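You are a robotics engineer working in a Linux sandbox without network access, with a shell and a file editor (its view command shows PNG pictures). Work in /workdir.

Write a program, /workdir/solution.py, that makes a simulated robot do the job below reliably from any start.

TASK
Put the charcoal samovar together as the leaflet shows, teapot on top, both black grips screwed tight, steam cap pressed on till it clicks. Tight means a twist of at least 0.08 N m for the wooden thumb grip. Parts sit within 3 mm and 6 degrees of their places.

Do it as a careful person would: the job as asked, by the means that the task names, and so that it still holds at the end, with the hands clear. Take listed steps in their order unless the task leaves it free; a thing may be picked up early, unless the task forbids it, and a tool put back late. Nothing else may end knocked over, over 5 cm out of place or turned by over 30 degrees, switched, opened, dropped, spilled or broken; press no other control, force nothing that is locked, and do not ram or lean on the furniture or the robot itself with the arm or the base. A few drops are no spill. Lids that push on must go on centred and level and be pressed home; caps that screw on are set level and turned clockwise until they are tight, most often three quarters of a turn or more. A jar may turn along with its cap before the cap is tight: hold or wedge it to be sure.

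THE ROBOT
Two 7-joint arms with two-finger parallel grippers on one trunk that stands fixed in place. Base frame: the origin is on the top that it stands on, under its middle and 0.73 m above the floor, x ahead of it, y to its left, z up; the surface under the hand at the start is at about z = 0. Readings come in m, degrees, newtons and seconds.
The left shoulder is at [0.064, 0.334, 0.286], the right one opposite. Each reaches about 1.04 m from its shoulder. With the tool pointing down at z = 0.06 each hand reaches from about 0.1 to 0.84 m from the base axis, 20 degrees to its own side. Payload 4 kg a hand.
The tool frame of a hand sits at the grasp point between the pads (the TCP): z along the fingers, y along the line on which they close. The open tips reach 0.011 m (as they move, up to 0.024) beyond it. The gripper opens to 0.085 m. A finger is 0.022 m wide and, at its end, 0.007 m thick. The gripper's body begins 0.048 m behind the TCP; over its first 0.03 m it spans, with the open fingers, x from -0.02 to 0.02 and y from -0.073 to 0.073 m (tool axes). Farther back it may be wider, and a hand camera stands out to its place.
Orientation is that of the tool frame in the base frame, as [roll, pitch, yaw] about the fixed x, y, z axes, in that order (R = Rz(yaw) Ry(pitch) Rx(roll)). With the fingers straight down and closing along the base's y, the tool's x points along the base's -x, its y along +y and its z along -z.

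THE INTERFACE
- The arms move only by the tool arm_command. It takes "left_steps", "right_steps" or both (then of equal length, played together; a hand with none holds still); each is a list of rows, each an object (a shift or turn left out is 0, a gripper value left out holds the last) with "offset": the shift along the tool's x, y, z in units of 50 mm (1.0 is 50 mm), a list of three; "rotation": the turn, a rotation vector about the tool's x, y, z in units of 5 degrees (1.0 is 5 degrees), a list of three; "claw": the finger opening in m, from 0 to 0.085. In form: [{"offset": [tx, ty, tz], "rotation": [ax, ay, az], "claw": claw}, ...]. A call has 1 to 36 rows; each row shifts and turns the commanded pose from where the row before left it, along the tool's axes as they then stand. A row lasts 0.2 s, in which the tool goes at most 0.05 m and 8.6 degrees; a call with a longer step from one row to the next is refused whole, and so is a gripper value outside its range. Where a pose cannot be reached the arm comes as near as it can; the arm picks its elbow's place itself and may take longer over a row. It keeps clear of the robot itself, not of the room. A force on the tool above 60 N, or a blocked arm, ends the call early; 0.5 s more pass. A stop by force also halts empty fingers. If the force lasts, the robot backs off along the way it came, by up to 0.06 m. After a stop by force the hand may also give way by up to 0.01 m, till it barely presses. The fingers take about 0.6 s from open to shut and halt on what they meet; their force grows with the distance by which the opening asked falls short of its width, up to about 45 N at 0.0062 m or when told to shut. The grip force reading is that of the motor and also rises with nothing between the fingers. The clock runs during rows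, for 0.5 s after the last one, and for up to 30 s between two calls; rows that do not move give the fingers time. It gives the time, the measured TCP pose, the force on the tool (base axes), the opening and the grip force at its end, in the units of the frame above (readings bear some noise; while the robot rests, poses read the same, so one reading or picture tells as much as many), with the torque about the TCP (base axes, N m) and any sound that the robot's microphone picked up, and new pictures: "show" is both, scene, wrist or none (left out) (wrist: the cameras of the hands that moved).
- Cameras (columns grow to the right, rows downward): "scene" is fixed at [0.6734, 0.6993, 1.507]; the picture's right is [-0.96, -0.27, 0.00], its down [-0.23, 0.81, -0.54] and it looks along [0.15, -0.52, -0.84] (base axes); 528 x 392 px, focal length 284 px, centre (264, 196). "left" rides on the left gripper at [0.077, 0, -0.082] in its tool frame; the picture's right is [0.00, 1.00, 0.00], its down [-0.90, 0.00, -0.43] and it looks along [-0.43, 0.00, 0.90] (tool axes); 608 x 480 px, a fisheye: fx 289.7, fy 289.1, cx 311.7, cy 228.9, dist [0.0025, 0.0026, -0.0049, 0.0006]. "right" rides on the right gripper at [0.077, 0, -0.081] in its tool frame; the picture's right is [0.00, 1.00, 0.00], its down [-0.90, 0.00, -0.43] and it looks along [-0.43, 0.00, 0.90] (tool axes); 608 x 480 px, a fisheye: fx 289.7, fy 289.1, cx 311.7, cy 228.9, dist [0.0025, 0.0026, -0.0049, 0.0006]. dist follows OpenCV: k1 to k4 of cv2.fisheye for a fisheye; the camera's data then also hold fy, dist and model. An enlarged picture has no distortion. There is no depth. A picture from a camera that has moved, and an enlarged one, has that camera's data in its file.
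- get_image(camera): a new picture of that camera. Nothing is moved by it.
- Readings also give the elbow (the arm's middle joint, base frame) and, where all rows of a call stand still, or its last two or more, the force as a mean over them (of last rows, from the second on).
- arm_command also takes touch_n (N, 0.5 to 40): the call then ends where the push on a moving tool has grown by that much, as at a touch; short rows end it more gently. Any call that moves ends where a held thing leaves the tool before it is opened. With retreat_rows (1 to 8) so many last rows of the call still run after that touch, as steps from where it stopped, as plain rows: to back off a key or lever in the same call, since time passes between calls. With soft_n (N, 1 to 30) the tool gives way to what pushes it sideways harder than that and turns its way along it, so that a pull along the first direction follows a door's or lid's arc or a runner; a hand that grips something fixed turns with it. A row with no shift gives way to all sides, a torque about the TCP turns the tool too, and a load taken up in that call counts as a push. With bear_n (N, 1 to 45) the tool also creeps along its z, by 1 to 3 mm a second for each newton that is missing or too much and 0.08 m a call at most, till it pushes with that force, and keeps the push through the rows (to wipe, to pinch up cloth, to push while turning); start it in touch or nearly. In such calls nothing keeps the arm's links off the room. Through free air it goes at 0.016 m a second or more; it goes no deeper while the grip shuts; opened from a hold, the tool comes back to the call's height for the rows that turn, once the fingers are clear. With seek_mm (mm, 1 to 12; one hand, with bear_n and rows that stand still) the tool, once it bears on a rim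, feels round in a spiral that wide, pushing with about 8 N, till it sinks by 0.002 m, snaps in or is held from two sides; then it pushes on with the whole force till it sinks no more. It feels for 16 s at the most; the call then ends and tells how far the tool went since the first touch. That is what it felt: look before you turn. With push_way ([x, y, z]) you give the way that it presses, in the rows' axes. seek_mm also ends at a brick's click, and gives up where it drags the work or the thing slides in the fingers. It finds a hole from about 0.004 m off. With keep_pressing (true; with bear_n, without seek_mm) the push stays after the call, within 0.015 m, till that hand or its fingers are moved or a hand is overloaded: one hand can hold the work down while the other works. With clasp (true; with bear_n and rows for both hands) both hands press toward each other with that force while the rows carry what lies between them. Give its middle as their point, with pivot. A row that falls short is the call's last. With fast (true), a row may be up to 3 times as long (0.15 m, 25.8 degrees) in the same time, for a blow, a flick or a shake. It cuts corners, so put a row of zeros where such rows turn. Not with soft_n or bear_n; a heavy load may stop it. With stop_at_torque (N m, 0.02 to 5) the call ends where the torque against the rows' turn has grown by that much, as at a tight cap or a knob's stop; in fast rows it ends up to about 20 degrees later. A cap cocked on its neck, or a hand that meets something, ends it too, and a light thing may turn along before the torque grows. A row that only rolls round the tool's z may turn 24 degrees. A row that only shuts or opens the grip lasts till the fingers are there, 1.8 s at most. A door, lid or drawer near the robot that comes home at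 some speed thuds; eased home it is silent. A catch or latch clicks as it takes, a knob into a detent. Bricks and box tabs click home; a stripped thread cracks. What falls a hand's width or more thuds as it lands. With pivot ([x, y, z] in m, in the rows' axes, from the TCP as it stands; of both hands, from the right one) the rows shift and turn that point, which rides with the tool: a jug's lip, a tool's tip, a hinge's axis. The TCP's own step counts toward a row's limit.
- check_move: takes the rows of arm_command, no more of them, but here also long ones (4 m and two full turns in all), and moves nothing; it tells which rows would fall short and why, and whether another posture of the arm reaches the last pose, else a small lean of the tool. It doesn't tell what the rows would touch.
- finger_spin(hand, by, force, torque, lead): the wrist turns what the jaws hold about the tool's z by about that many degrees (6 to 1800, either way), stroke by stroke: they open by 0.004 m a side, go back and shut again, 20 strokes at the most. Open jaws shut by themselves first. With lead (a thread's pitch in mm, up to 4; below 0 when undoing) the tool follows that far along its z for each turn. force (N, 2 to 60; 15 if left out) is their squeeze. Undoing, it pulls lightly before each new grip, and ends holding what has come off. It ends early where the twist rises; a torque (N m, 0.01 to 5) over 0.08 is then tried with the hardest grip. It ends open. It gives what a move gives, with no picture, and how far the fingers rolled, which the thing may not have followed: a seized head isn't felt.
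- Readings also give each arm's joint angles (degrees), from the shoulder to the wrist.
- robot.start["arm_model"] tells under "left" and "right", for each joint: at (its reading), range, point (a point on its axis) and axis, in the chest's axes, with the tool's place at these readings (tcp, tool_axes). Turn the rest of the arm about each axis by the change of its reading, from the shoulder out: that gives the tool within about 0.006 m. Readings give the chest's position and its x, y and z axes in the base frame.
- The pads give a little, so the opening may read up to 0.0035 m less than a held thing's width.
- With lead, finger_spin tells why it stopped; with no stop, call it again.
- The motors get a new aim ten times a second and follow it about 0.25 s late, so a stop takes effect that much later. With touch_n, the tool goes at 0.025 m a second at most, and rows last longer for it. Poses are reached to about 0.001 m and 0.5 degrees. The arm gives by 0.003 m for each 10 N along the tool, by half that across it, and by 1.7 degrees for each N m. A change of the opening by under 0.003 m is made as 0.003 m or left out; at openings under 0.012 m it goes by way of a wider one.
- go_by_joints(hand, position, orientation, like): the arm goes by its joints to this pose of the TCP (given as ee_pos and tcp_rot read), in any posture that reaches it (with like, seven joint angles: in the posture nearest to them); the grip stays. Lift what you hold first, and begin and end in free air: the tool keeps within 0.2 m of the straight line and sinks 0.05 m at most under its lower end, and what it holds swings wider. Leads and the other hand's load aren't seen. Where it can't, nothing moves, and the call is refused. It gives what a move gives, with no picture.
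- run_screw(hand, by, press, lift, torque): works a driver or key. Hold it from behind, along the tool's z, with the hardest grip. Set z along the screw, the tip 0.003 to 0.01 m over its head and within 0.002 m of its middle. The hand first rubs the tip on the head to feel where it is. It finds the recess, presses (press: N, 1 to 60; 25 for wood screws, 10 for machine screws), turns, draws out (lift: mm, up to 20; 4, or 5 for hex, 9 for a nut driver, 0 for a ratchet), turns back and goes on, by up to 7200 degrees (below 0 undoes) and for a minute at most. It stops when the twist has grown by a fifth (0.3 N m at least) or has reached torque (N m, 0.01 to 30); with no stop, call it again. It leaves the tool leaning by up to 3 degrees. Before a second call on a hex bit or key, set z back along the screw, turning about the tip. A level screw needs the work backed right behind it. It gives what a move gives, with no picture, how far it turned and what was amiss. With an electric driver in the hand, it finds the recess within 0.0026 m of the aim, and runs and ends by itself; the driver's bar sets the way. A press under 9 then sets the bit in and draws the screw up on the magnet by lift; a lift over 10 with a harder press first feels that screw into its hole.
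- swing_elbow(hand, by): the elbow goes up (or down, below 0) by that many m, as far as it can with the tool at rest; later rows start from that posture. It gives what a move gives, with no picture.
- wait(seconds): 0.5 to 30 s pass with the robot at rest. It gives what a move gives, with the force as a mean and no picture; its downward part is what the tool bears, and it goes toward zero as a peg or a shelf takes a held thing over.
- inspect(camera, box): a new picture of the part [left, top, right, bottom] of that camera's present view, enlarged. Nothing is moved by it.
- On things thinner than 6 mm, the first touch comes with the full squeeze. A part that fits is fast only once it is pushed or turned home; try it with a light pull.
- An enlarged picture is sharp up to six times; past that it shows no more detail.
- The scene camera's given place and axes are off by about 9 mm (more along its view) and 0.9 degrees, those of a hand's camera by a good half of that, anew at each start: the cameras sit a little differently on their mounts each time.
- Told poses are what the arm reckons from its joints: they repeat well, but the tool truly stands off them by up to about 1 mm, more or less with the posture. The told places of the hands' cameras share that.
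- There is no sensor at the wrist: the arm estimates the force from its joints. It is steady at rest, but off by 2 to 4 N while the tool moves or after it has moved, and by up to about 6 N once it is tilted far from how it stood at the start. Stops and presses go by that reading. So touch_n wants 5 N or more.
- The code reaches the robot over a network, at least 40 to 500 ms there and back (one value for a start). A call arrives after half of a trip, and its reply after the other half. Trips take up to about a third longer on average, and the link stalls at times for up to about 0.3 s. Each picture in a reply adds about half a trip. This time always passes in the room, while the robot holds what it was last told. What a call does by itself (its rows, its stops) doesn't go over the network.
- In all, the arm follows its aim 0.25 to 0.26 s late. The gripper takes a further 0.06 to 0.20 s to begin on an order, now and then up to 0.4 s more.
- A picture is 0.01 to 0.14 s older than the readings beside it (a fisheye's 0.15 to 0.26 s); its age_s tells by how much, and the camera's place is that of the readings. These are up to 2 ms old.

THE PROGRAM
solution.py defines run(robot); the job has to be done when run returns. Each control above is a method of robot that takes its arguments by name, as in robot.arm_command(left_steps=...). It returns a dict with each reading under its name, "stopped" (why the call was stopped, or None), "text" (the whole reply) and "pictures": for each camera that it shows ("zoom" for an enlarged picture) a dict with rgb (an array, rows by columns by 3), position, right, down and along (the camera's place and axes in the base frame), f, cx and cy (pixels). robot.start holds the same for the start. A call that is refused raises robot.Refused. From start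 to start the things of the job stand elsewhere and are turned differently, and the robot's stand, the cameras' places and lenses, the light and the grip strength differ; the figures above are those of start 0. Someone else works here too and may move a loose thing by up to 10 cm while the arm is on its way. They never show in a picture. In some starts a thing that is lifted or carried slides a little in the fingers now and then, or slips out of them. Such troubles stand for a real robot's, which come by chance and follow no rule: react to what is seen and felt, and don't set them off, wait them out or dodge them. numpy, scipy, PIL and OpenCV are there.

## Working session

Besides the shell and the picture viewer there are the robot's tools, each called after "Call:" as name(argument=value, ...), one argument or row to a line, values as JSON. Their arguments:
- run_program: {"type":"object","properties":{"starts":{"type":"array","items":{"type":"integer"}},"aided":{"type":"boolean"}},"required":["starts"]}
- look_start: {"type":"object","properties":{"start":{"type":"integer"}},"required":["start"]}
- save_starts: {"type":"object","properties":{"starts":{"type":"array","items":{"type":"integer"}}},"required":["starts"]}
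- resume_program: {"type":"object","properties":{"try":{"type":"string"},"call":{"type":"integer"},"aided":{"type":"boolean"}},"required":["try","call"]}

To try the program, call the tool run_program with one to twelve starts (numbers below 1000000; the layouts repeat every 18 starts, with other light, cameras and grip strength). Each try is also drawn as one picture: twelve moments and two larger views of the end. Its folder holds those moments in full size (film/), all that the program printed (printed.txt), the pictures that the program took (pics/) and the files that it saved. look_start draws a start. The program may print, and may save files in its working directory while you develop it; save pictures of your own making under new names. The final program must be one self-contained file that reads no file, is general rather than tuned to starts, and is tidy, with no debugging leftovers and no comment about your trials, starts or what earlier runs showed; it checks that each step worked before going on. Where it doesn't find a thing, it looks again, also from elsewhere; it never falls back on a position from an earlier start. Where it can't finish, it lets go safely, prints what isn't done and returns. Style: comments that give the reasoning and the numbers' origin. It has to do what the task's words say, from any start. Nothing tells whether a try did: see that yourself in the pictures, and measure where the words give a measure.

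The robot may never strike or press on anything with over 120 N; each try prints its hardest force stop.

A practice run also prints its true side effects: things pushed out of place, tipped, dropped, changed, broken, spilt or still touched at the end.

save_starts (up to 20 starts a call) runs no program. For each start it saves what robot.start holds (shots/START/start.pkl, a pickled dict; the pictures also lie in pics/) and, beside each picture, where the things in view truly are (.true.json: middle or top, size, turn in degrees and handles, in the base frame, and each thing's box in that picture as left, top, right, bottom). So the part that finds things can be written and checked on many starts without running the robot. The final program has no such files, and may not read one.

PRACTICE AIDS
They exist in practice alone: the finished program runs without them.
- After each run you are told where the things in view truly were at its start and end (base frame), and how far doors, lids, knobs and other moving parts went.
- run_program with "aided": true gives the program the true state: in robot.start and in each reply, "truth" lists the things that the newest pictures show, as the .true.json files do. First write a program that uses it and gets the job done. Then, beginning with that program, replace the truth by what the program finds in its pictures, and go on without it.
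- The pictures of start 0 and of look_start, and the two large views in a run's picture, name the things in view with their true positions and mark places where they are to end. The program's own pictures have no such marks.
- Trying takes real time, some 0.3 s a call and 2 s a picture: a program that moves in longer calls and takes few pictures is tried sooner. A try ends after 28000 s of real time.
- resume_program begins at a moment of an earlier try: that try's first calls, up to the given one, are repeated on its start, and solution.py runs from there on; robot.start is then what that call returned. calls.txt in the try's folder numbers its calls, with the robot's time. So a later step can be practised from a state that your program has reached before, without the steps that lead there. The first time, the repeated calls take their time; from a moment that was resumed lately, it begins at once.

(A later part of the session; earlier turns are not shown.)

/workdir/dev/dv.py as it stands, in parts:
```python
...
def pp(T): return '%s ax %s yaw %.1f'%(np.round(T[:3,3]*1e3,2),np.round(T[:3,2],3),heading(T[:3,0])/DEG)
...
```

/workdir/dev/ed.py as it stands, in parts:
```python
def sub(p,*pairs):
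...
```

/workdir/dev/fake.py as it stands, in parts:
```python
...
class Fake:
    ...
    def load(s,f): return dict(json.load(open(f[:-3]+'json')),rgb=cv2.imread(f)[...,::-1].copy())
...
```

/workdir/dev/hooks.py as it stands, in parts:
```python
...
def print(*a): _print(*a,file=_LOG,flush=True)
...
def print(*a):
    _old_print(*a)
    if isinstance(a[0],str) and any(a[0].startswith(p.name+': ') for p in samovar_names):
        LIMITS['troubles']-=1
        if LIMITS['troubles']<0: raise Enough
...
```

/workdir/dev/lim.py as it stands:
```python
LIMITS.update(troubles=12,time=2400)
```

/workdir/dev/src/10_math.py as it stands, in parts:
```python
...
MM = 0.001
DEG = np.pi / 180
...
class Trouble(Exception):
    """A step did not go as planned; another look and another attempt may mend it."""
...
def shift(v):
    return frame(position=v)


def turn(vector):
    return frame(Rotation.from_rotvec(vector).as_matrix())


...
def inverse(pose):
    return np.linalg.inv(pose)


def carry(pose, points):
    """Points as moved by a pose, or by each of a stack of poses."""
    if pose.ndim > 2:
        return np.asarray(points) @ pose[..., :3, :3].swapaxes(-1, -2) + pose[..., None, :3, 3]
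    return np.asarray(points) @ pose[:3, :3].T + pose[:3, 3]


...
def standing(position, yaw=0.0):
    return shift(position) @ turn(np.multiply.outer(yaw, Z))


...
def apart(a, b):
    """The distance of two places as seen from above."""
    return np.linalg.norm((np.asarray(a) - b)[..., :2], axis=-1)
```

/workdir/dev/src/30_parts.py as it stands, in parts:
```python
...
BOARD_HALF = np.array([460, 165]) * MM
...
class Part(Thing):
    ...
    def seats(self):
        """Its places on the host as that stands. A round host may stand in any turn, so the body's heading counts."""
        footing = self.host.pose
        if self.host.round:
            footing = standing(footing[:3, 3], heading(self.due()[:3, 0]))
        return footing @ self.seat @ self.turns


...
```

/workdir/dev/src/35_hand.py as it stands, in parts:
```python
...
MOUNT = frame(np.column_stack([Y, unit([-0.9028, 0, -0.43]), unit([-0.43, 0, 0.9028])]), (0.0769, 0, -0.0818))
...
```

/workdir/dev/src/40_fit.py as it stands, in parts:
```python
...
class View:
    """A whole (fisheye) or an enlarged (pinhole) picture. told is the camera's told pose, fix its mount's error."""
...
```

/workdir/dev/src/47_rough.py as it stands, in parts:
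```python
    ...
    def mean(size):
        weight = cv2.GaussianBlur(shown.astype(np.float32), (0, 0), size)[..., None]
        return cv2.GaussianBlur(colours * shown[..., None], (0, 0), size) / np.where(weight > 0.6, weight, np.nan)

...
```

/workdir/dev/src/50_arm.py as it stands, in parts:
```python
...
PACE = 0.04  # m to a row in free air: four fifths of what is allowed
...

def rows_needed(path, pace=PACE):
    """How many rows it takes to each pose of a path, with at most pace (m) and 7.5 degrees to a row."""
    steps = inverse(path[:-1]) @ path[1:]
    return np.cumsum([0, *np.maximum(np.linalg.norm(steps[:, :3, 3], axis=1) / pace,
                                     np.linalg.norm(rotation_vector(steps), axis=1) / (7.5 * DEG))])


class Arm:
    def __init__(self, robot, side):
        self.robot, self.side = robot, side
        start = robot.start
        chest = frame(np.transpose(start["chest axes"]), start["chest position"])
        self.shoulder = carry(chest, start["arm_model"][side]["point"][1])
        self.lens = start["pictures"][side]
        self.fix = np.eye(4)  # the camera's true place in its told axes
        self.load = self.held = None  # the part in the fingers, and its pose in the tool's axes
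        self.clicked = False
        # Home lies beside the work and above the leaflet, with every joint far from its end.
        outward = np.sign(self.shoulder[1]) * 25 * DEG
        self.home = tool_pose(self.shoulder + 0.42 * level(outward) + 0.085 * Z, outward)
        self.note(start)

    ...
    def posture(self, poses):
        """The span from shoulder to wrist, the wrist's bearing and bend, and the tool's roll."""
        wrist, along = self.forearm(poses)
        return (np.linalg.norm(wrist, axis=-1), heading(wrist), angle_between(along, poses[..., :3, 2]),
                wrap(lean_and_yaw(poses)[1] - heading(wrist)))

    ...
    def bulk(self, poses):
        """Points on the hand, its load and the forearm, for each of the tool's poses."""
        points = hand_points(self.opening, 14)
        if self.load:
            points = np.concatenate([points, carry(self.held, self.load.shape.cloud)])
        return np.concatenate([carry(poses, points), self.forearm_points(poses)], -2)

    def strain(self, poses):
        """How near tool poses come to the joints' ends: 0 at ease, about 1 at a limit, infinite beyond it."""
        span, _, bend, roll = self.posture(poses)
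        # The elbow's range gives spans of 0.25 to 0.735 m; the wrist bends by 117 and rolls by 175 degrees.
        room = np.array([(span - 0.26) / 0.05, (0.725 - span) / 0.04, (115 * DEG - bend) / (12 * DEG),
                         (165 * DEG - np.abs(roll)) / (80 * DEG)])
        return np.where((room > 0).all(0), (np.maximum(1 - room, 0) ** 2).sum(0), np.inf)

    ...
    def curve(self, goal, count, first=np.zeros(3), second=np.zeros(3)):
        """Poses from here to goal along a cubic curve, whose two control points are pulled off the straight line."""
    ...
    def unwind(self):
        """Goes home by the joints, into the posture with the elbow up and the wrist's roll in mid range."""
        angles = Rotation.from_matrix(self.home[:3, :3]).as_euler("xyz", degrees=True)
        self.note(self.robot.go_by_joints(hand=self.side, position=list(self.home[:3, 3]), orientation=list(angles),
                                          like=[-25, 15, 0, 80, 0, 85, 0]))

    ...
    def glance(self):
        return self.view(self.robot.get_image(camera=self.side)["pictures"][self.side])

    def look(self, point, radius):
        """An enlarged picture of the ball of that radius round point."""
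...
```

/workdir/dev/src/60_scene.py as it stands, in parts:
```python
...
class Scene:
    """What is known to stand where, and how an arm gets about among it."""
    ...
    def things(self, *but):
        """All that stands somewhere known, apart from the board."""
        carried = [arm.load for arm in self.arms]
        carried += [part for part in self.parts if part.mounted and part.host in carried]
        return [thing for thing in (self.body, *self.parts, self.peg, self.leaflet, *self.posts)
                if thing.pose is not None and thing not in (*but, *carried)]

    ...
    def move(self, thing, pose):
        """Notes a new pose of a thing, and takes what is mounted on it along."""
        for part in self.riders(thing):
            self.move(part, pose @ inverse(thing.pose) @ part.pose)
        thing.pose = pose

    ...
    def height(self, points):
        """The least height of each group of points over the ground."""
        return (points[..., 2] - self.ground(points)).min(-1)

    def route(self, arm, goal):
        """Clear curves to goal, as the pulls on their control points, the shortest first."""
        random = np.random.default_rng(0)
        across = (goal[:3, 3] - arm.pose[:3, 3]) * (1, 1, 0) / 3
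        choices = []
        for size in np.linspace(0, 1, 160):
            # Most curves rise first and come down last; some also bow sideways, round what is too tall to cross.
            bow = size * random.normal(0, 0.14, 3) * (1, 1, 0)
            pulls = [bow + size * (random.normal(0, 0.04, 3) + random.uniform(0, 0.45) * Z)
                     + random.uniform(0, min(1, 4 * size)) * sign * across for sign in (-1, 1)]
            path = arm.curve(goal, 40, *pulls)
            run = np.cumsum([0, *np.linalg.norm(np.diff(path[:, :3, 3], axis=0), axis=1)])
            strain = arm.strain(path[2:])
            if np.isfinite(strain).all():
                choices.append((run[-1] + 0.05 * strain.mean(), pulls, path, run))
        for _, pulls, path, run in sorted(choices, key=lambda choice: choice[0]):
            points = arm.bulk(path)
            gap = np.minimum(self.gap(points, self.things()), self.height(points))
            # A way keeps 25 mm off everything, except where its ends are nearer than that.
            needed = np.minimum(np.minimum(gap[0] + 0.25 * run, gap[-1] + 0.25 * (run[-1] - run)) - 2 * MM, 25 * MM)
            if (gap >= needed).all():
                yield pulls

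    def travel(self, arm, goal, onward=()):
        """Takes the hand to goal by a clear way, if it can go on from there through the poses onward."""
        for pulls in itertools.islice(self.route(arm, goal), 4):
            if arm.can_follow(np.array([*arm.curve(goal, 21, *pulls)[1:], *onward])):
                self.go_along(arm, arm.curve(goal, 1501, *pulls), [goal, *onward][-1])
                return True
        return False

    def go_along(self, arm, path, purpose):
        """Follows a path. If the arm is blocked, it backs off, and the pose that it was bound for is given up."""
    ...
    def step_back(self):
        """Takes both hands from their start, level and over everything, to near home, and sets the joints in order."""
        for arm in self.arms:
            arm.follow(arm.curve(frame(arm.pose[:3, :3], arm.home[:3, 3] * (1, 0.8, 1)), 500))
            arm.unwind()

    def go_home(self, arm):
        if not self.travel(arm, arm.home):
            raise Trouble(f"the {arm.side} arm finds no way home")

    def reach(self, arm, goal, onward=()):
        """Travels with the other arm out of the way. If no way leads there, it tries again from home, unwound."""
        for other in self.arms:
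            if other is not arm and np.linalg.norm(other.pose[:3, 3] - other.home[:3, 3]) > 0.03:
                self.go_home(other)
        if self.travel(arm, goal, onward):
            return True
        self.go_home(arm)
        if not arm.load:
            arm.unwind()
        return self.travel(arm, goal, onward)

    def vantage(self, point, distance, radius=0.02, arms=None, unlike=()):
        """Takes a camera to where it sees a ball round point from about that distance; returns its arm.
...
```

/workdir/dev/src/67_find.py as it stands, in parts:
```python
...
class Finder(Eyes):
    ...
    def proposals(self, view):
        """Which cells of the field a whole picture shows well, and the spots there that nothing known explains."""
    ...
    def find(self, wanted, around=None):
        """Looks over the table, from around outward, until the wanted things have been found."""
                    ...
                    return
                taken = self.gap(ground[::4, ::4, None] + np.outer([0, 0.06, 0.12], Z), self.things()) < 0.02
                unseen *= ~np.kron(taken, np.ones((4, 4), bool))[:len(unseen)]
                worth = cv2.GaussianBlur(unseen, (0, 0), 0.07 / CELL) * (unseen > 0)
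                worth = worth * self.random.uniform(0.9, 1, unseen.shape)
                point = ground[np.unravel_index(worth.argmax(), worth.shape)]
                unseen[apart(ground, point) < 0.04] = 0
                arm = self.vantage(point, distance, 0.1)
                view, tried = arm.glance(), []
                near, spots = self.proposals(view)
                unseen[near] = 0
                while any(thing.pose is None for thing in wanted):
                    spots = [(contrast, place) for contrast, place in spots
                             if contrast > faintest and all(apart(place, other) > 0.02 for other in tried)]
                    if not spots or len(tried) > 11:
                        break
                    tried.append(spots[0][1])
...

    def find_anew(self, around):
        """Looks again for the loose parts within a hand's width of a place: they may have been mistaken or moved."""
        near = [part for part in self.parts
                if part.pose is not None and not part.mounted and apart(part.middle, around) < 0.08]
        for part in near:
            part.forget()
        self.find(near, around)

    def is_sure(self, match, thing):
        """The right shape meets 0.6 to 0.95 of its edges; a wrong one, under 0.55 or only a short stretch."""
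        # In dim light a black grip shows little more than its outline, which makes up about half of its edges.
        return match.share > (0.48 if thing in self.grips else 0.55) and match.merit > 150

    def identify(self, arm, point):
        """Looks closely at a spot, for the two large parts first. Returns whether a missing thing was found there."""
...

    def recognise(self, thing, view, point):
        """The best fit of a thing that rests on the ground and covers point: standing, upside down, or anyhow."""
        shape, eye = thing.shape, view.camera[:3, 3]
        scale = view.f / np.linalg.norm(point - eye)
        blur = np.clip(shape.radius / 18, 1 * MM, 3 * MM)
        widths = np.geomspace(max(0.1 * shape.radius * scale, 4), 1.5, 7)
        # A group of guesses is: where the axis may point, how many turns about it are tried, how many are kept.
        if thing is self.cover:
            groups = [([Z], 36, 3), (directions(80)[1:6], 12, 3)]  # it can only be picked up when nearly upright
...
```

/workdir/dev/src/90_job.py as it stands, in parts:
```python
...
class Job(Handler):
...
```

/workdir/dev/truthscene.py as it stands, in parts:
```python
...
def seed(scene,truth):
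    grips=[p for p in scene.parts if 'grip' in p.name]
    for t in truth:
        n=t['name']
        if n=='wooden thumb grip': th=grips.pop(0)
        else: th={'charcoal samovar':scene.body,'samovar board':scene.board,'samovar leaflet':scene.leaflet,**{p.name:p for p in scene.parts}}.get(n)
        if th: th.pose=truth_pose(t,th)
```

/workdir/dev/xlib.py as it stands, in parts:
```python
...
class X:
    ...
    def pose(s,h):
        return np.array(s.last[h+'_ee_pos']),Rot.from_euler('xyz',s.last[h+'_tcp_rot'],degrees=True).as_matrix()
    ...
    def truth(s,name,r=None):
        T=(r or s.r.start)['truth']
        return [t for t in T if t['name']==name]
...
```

View /tmp/s.png

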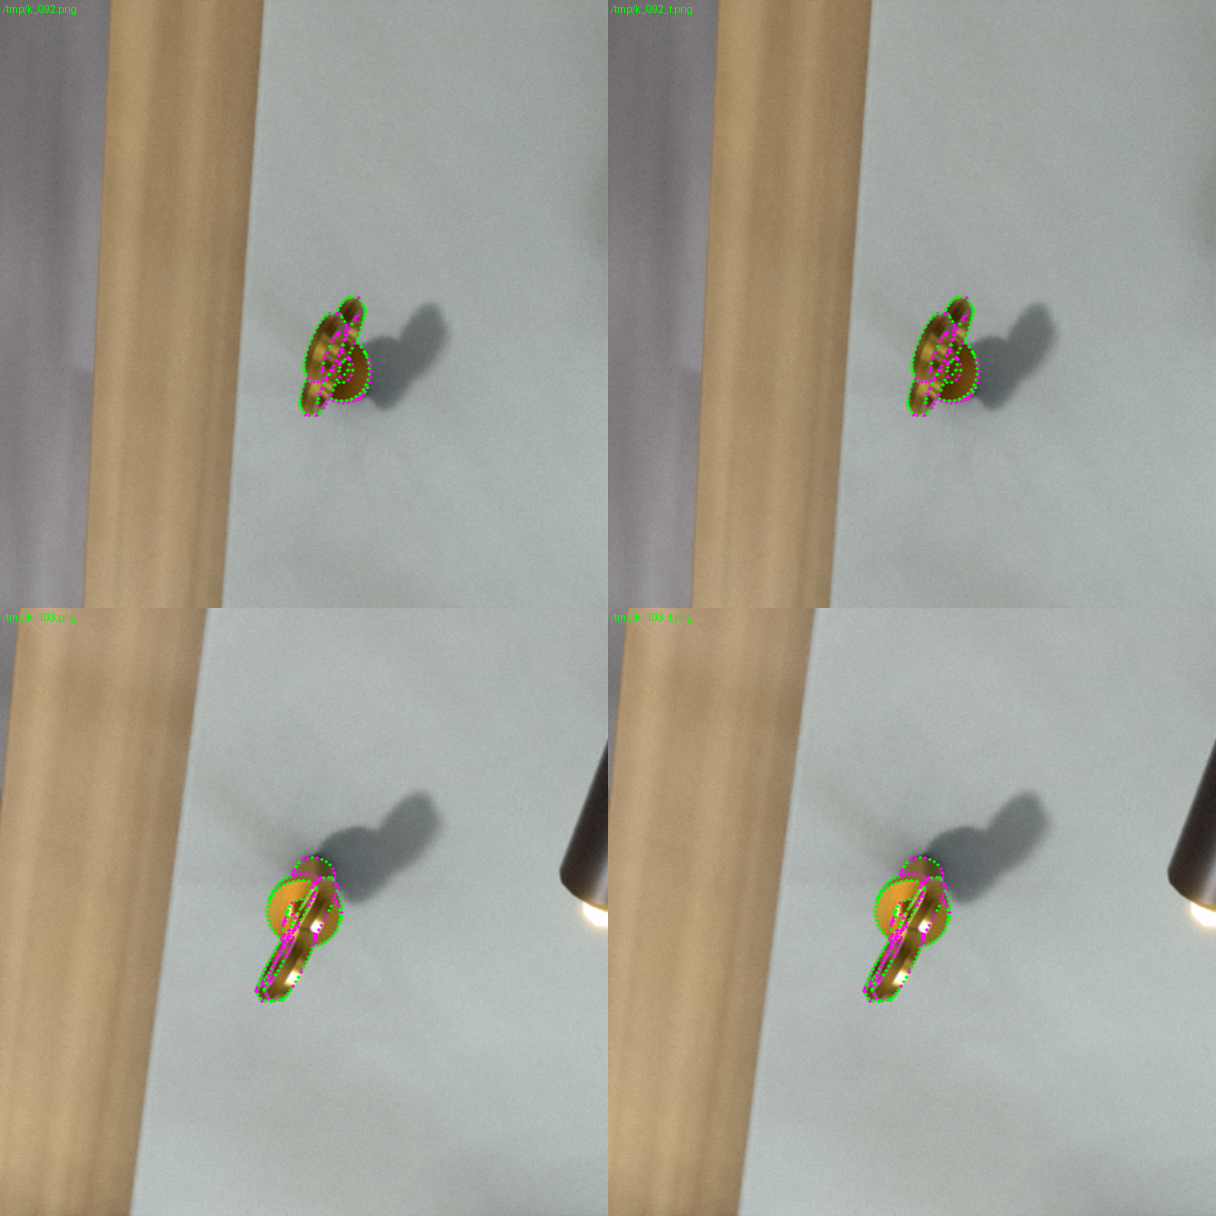

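```bash
cd /workdir && cat dev/ed.py dev/build.sh && head -30 dev/src/10_math.py && cat dev/truthscene.py && grep -n "go_home\|go_along\|\.travel(\|\.route(\|identify\|is_sure\|unwind" dev/src/*.py dev/hooks.py dev/lim.py; git -C dev status 2>/dev/null | head -3; dev/build.sh; cmp solution.py dev/final_065.py && echo unchanged
```

```text
def sub(p,*pairs):
    p=p if '/' in p else 'dev/src/'+p; s=open(p).read()
    for a,b in pairs:
        if isinstance(a,tuple):
            i=s.index(a[0]); j=s.index(a[1],i) if a[1] else len(s); s=s[:i]+b+s[j:]
        else:
            assert s.count(a)==1,(p,a,s.count(a)); s=s.replace(a,b)
    open(p,'w').write(s)
#!/bin/sh
# usage: dev/build.sh [extra files appended]
cd /workdir && python - "$@" <<'PY'
import ast,glob,re,sys
s='\n\n\n'.join(open(f).read().strip('\n') for f in sorted(glob.glob('dev/src/*.py')))+'\n'
s=re.sub(r'\n{4,}','\n\n\n',s)+''.join(open(f).read() for f in sys.argv[1:])
ast.parse(s); open('solution.py','w').write(s); print(s.count('\n'),'lines')
PY
"""Puts a charcoal samovar together as its leaflet shows.

Every thing on the table is modelled by its turned profiles, and is found by fitting the model's edges to the pictures
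of the hand cameras. A part is measured where it lies, in the fingers and on its seat. One that cannot be taken straight
to its seat is first set down more nearly upright. After any trouble the hands are freed, the scene is looked at again,
and the work goes on with the first part of the leaflet that is not done.
"""

import contextlib
import functools
import itertools
from collections import namedtuple

import cv2
import numpy as np
from scipy.optimize import least_squares
from scipy.spatial.transform import Rotation

MM = 0.001
DEG = np.pi / 180
X, Y, Z = np.eye(3)


class Trouble(Exception):
    """A step did not go as planned; another look and another attempt may mend it."""


class Stuck(Exception):
    """All that might have mended it has been tried."""

NAMES={'tap key':'tap key','ring cover':'ring cover','steam cap':'steam cap','chimney damper':'chimney damper','teapot crown':'teapot crown','brewing teapot':'brewing teapot','leaf infuser':'leaf infuser','teapot cover':'teapot cover'}
def truth_pose(t,thing):
    yaw=t['yaw']*DEG; c=np.array(t['centre'])
    if t['name']=='charcoal samovar': return standing(c*[1,1,0]-0.03*level(yaw-np.pi/2)+[0,0,.012],yaw)
    if t['name']=='samovar board': return standing(c*[1,1,0],yaw)
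    if t['name']=='samovar leaflet': return standing(c*[1,1,0]+0.0965*level(yaw-np.pi/2),yaw)
    T=standing(c,yaw)@turn(X*t['tilt']*DEG)@shift(-thing.shape.middle)
    if t['tilt']==0: T[2,3]=round(T[2,3]/.012)*.012
    return T
def seed(scene,truth):
    grips=[p for p in scene.parts if 'grip' in p.name]
    for t in truth:
        n=t['name']
        if n=='wooden thumb grip': th=grips.pop(0)
        else: th={'charcoal samovar':scene.body,'samovar board':scene.board,'samovar leaflet':scene.leaflet,**{p.name:p for p in scene.parts}}.get(n)
        if th: th.pose=truth_pose(t,th)
dev/src/50_arm.py:164:    def unwind(self):
dev/src/60_scene.py:97:        for pulls in itertools.islice(self.route(arm, goal), 4):
dev/src/60_scene.py:99:                self.go_along(arm, arm.curve(goal, 1501, *pulls), [goal, *onward][-1])
dev/src/60_scene.py:103:    def go_along(self, arm, path, purpose):
dev/src/60_scene.py:131:            arm.unwind()
dev/src/60_scene.py:133:    def go_home(self, arm):
dev/src/60_scene.py:134:        if not self.travel(arm, arm.home):
dev/src/60_scene.py:141:                self.go_home(other)
dev/src/60_scene.py:142:        if self.travel(arm, goal, onward):
dev/src/60_scene.py:144:        self.go_home(arm)
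dev/src/60_scene.py:146:            arm.unwind()
dev/src/60_scene.py:147:        return self.travel(arm, goal, onward)
dev/src/67_find.py:148:                    if self.identify(arm, tried[-1]):
dev/src/67_find.py:159:    def is_sure(self, match, thing):
dev/src/67_find.py:164:    def identify(self, arm, point):
dev/src/67_find.py:171:                                   key=lambda pair: pair[0].merit * self.is_sure(*pair))
dev/src/67_find.py:172:                if self.is_sure(match, thing):
dev/src/67_find.py:218:        match = anew if self.is_sure(anew, part) and anew.worth > 1.03 * same.worth else same
dev/src/80_handle.py:72:        if not (overhung and self.travel(arm, shift(0.08 * away) @ lifted)):
dev/src/90_job.py:270:            job.go_home(arm)
dev/hooks.py:60:@wrapm(Finder,'identify')
dev/hooks.py:101:@wrapm(Arm,'unwind')
dev/hooks.py:102:def _(old,self): print('  unwind',self.side); old(self)
2180 lines
unchanged
```

```bash
cd /workdir && export OMP_NUM_THREADS=1 && cp -r dev/src /tmp/src_065 && python - <<'EOF'
exec(open('dev/ed.py').read())
sub('10_math.py',("from collections import namedtuple","from collections import deque, namedtuple"))
sub('50_arm.py',
("""        self.clicked = False
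        # Home""","""        self.clicked = False
        self.legs = deque(maxlen=6)  # the last ways that it travelled
        # Home"""),
("""        span, _, bend, roll = self.posture(poses)
        # The elbow's range gives spans of 0.25 to 0.735 m; the wrist bends by 117 and rolls by 175 degrees.
""","""        span, bearing, bend, roll = self.posture(poses)
        # The elbow's range gives spans of 0.25 to 0.735 m; the wrist bends by 117 and rolls by 175 degrees.
        # The wrist stays all but ahead of the shoulder: behind it, the hand is hemmed in by the arm and the mast.
"""),
("""(165 * DEG - np.abs(roll)) / (80 * DEG)])""","""(165 * DEG - np.abs(roll)) / (80 * DEG), (115 * DEG - np.abs(bearing)) / (15 * DEG)])"""),
("""def rows_needed(path, pace=PACE):""",'''def distances(path):
    """How far the tool has come at each pose of a path."""
    return np.cumsum([0, *np.linalg.norm(np.diff(path[:, :3, 3], axis=0), axis=1)])


def rows_needed(path, pace=PACE):'''))
sub('60_scene.py',
("""    def route(self, arm, goal):""",'''    def is_clear(self, arm, path, margin=25 * MM):
        """Whether a way keeps margin off everything, except where its ends are nearer than that."""
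        points, run = arm.bulk(path), distances(path)
        gap = np.minimum(self.gap(points, self.things()), self.height(points))
        needed = np.minimum(gap[0] + 0.25 * run, gap[-1] + 0.25 * (run[-1] - run)) - 2 * MM
        return (gap >= np.minimum(needed, margin)).all()

    def route(self, arm, goal):'''),
(("            run = np.cumsum([0, *np.linalg","    def travel("),"""            strain = arm.strain(path[2:])
            if np.isfinite(strain).all():
                choices.append((distances(path)[-1] + 0.05 * strain.mean(), pulls, path))
        return (pulls for _, pulls, path in sorted(choices, key=lambda choice: choice[0]) if self.is_clear(arm, path))

"""),
("""                self.go_along(arm, arm.curve(goal, 1501, *pulls), [goal, *onward][-1])
""","""                arm.legs.append(arm.curve(goal, 1501, *pulls))
                self.go_along(arm, arm.legs[-1], [goal, *onward][-1])
"""),
(("    def go_home(","    def reach("),'''    def go_home(self, arm):
        """From where no curve leads home, the hand first goes back the way that it came, leg by leg."""
        legs = list(arm.legs)
        while not self.travel(arm, arm.home):
            # The things have been measured anew since then, so half the usual margin has to do.
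            if not (legs and self.is_clear(arm, legs[-1][::30], 12 * MM) and self.travel(arm, legs[-1][-1])):
                raise Trouble(f"the {arm.side} arm finds no way home")
            self.go_along(arm, legs.pop()[::-1], arm.home)

'''))
EOF
grep -n "distances" dev/src/*.py
cat > dev/t44.py <<'EOF'
# how often does a chain of vantage poses round the finished samovar end without a way home?
import sys; seed0=int(sys.argv[1]); sys.argv[1]='runs/065_start958'
exec(open('/workdir/dev/fake.py').read())
rng=np.random.default_rng(seed0); direct=retr=fail=0; t0=time.time()
for n in range(seed0%2,18,2):
    F=Fake(); J=Job(F); J.random=rng
    tr=truth(n); seed(J,tr)
    if J.leaflet.pose is None: J.leaflet.pose=standing((.5,-.41,0),137*DEG)
    if J.board.pose is None: J.board.pose=standing((.455,-.04,0),135*DEG)
    if J.body.pose is None: continue
    for p in J.parts: p.pose=p.seats()[0]; p.mounted=True
    J.step_back(); base=J.body.pose.copy()
    for k in range(6):
        J.move(J.body,shift(rng.uniform(-.05,.05,3)*(1,1,0))@base@turn(Z*rng.choice([0,90,180,270])*DEG))
        try:
            J.vantage(carry(J.body.pose,.16*Z),.28,.12)
            for p in [J.pot,J.parts[rng.integers(2,5)]][:rng.integers(3)]+[J.key]:
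                r=p.shape.radius+.015; arm=J.vantage(p.middle,.13+r,r)
        except Trouble as e: print(n,k,'vantage',e)
        for arm in J.arms:
            if next(iter(J.route(arm,arm.home)),None) is not None: direct+=1; J.go_home(arm); continue
            try: J.go_home(arm); retr+=1; print(n,k,'retraced',flush=True)
            except Trouble: fail+=1; print(n,k,'FAIL',flush=True); arm.unwind()
print(direct,retr,fail,time.time()-t0)
EOF
(timeout 550 python dev/t44.py 0 > /tmp/a0.txt 2>&1 & timeout 550 python dev/t44.py 1 > /tmp/a1.txt 2>&1; wait); cat /tmp/a0.txt /tmp/a1.txt
```

```text
dev/src/50_arm.py:34:def distances(path):
dev/src/60_scene.py:74:        points, run = arm.bulk(path), distances(path)
dev/src/60_scene.py:92:                choices.append((distances(path)[-1] + 0.05 * strain.mean(), pulls, path))
Traceback (most recent call last):
  File "/workdir/dev/t44.py", line 6, in <module>
    F=Fake(); J=Job(F); J.random=rng
  File "<string>", line 12, in __init__
FileNotFoundError: [Errno 2] No such file or directory: 'shots/14/start.pkl'
108 0 0 263.7051954269409
```

```bash
cd /workdir && export OMP_NUM_THREADS=1 && cat > dev/t45.py <<'EOF'
exec(open('/workdir/dev/fake.py').read())
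F=Fake(); J=Job(F); seed(J,truth(n))
if J.leaflet.pose is None: J.leaflet.pose=standing((.5,-.43,0),137*DEG)
for p in J.parts: p.pose=p.seats()[0]; p.mounted=True
print(pp(J.body.pose),pp(J.pot.pose))
rng=np.random.default_rng(1); base=J.body.pose.copy()
tools=[View(F.load(f)).told@inverse(MOUNT) for f in F.F[-4:]]
for k in range(6):
    J.move(J.body,base); arm=J.arms[1]; arm.unwind(); arm.legs.clear()
    print([J.travel(arm,T) for T in tools],[np.round(v,3) for v in arm.posture(arm.pose)],J.gap(arm.bulk(arm.pose),J.things()))
    J.move(J.body,shift(rng.normal(0,.0015,3)*(1,1,0))@base)
    print(' direct',len(list(J.route(arm,arm.home))))
    try: J.go_home(arm); print(' home')
    except Trouble as e: print(e)
EOF
python dev/t45.py runs/065_start959
```

```text
[502.71 -24.07  12.  ] ax [0. 0. 1.] yaw 132.0 [502.71 -24.07 237.  ] ax [0. 0. 1.] yaw 132.0
[True, True, True, True] [np.float64(0.701), np.float64(0.817), np.float64(1.654), np.float64(-1.124)] 0.02090257758947387
 direct 0
 home
[True, True, True, True] [np.float64(0.701), np.float64(0.817), np.float64(1.654), np.float64(-1.124)] 0.020902577589473854
 direct 0
 home
[True, True, True, True] [np.float64(0.701), np.float64(0.817), np.float64(1.654), np.float64(-1.124)] 0.020902577589473843
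 direct 0
 home
[True, True, True, True] [np.float64(0.701), np.float64(0.817), np.float64(1.654), np.float64(-1.124)] 0.020902577589473746
 direct 0
 home
[True, True, True, True] [np.float64(0.701), np.float64(0.817), np.float64(1.654), np.float64(-1.124)] 0.020902577589473746
 direct 0
 home
[True, True, True, True] [np.float64(0.701), np.float64(0.817), np.float64(1.654), np.float64(-1.124)] 0.02090257758947361
 direct 0
 home
```

```bash
cd /workdir && export OMP_NUM_THREADS=1 && python - <<'EOF'
exec(open('dev/ed.py').read())
sub('67_find.py',
(("                view, tried = arm.glance(), []","    def find_anew("),'''                unseen[self.check_spots(arm, wanted, faintest)] = 0

    def check_spots(self, arm, wanted, faintest):
        """Looks closely at the spots in one whole picture, the boldest first. Returns the cells that it showed well."""
        view, tried, hunches = arm.glance(), [], {}
        near, spots = self.proposals(view)
        while any(thing.pose is None for thing in wanted):
            spots = [(contrast, place) for contrast, place in spots
                     if contrast > faintest and all(apart(place, other) > 0.02 for other in tried)]
            if not spots or len(tried) > 11:
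                break
            tried.append(spots[0][1])
            thing = self.identify(arm, tried[-1])
            if thing:
                hunches[thing], spots = tried[-1], self.proposals(view)[1]
        # A near miss earns a look from another side: the key, for one, shows little when it is seen edge-on.
        for thing, place in hunches.items():
            if thing in wanted and thing.pose is None:
                self.identify(self.vantage(place, 0.28, 0.05, unlike=[view]), place)
        return near

'''),
(("    def identify(","    def recognise("),'''    def identify(self, arm, point):
        """Looks closely at a spot, for the two large parts first, and notes the pose of a missing thing that is there.

        Returns that thing, or else one that nearly fits, or None.
        """
        hunch = None
        for large, radius in ((True, 0.13), (False, 0.07)):
            missing = [thing for thing in (*self.parts, self.peg) if thing.pose is None and thing.large == large]
            if missing:
                view = arm.look(point, radius)
                match, thing = max(((self.recognise(thing, view, point), thing) for thing in missing),
                                   key=lambda pair: (self.is_sure(*pair), pair[0].merit))
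                if self.is_sure(match, thing):
                    thing.pose = match.pose
                    return thing
                if match.share > 0.43 and match.merit > 110:  # about three quarters of what is sure
                    hunch = thing
        return hunch

'''))
EOF
sed -n 125,165p dev/src/67_find.py; sed -n 55,70p dev/hooks.py
cat > dev/t46.py <<'EOF'
import sys; sys.argv[1:]=['runs/065_start958']
exec(open('/workdir/dev/fake.py').read())
rng=np.random.default_rng(0); ok=bad=0
F=Fake(); J=Job(F); seed(J,truth(n)); J.step_back()
for sx in (-1,-.5,0,.5,1):
  for sy in (-1,0,1):
    if sx==0 and sy==0: continue
    for rep in range(2):
        p=carry(J.board.pose,np.r_[(BOARD_HALF+.04)*(sx,sy),.022])
        try:
            a=J.vantage(p+rng.normal(0,.04,3)*(1,1,0),.33,.1); v=type('V',(),dict(camera=a.pose@MOUNT))
        except Trouble as e: print('first',p,e); continue
        try: J.vantage(p,.28,.05,unlike=[v]); ok+=1
        except Trouble as e: print(p,e); bad+=1
print(ok,bad)
EOF
python dev/t46.py
```

```text
        likely = np.exp(-beyond / 0.04) * (1 if around is None else np.exp(-apart(ground, around) / 0.1))
        # Each of three sweeps looks from other places, and at fainter spots, than the one before.
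        for faintest, distance in ((0.2, 0.33), (0.12, 0.27), (0.07, 0.3)):
            unseen = likely.copy()
            for _ in range(10):
                if all(thing.pose is not None for thing in wanted):
                    return
                taken = self.gap(ground[::4, ::4, None] + np.outer([0, 0.06, 0.12], Z), self.things()) < 0.02
                unseen *= ~np.kron(taken, np.ones((4, 4), bool))[:len(unseen)]
                worth = cv2.GaussianBlur(unseen, (0, 0), 0.07 / CELL) * (unseen > 0)
                worth = worth * self.random.uniform(0.9, 1, unseen.shape)
                point = ground[np.unravel_index(worth.argmax(), worth.shape)]
                unseen[apart(ground, point) < 0.04] = 0
                arm = self.vantage(point, distance, 0.1)
                unseen[self.check_spots(arm, wanted, faintest)] = 0

    def check_spots(self, arm, wanted, faintest):
        """Looks closely at the spots in one whole picture, the boldest first. Returns the cells that it showed well."""
        view, tried, hunches = arm.glance(), [], {}
        near, spots = self.proposals(view)
        while any(thing.pose is None for thing in wanted):
            spots = [(contrast, place) for contrast, place in spots
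                     if contrast > faintest and all(apart(place, other) > 0.02 for other in tried)]
            if not spots or len(tried) > 11:
                break
            tried.append(spots[0][1])
            thing = self.identify(arm, tried[-1])
            if thing:
                hunches[thing], spots = tried[-1], self.proposals(view)[1]
        # A near miss earns a look from another side: the key, for one, shows little when it is seen edge-on.
        for thing, place in hunches.items():
            if thing in wanted and thing.pose is None:
                self.identify(self.vantage(place, 0.28, 0.05, unlike=[view]), place)
        return near

    def find_anew(self, around):
        """Looks again for the loose parts within a hand's width of a place: they may have been mistaken or moved."""
        near = [part for part in self.parts
                if part.pose is not None and not part.mounted and apart(part.middle, around) < 0.08]
        for part in near:
            part.forget()
def _(old,self):
    v=old(self); keep('glance_'+self.side,v); return v
@wrapm(Finder,'recognise')
def _(old,self,thing,view,point):
    m=old(self,thing,view,point); view.__dict__.setdefault('rec',[]).append((m.merit,thing,m)); return m
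@wrapm(Finder,'identify')
def _(old,self,arm,point):
    c=ctx(self); r=old(self,arm,point); v=_START[2]; rec=sorted(v.rec,key=lambda r:-r[0]); _,th,m=rec[0]
    n=keep('spot',v,th.shape,m.pose,point=point,**c)
    print('  %s %s %s %s%s'%(T_(self),n,'FOUND' if r else 'none %s'%point,' | '.join('%s %.2f %.0f'%(t.name[-10:],m.share,k) for k,t,m in rec[:2] if k>0),tr(self,th,m.pose) if r else ''))
    return r
@wrapm(Finder,'examine')
def _(old,self,arm,part):
    p=part.pose; c=ctx(self)
    try: old(self,arm,part)
    finally:
28 0
```

```bash
cd /workdir && export OMP_NUM_THREADS=1 && cat > dev/t47.py <<'EOF'
# a whole fruitless search (30 views) in every layout: does the arm ever get stuck?
import sys; seed0=int(sys.argv[1]); sys.argv[1]='runs/065_start958'
exec(open('/workdir/dev/fake.py').read())
def glance(arm):
    T=arm.pose@MOUNT; return arm.view(dict(arm.lens,right=T[:3,0],down=T[:3,1],along=T[:3,2],position=T[:3,3]))
Finder.check_spots=lambda self,arm,w,f: self.proposals(glance(arm))[0]
rng=np.random.default_rng(seed0); oh=Scene.go_home
def gh(self,arm):
    if next(self.route(arm,arm.home),None) is None: print('  retrace needed',arm.side,arm.pose[:3,3])
    oh(self,arm)
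Scene.go_home=gh
for k in range(seed0%2,18,2):
    if k==14: continue
    F=Fake(); J=Job(F); J.random=rng; seed(J,truth(k)); t0=time.time()
    if J.leaflet.pose is None: J.leaflet.pose=standing((.5,-.41,0),137*DEG)
    if J.board.pose is None: J.board.pose=standing((.455,-.04,0),135*DEG)
    if k%4>1:
        for p in J.parts: p.pose=p.seats()[0]; p.mounted=True
    J.step_back()
    try: J.find([J.peg]); [J.go_home(a) for a in J.arms]; print(k,'ok',round(time.time()-t0),flush=True)
    except Trouble as e: print(k,e,flush=True)
EOF
(timeout 560 python dev/t47.py 0 > /tmp/a0.txt 2>&1 & timeout 560 python dev/t47.py 1 > /tmp/a1.txt 2>&1; wait); cat /tmp/a0.txt /tmp/a1.txt
```

```text
0 ok 22
2 ok 29
4 ok 27
6 ok 48
8 ok 26
10 ok 36
12 ok 21
16 ok 19
1 ok 20
3 ok 30
5 ok 21
7 ok 39
9 ok 23
11 ok 33
13 ok 22
15 ok 33
17 ok 21
```

```bash
cd /workdir && python - <<'EOF'
exec(open('dev/ed.py').read())
sub('dev/hooks.py',("r=old(self,arm,point); v=_START[2]","r0=old(self,arm,point); r=r0 and r0.pose is not None; v=_START[2]"),("if r else ''))\n    return r\n","if r else ''))\n    return r0\n"))
EOF
dev/build.sh && awk 'length>120' solution.py | head; python -m pyflakes solution.py 2>&1 | head -3; cp solution.py dev/final_066.py
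```

```text
2208 lines
python3.13: No module named pyflakes
```

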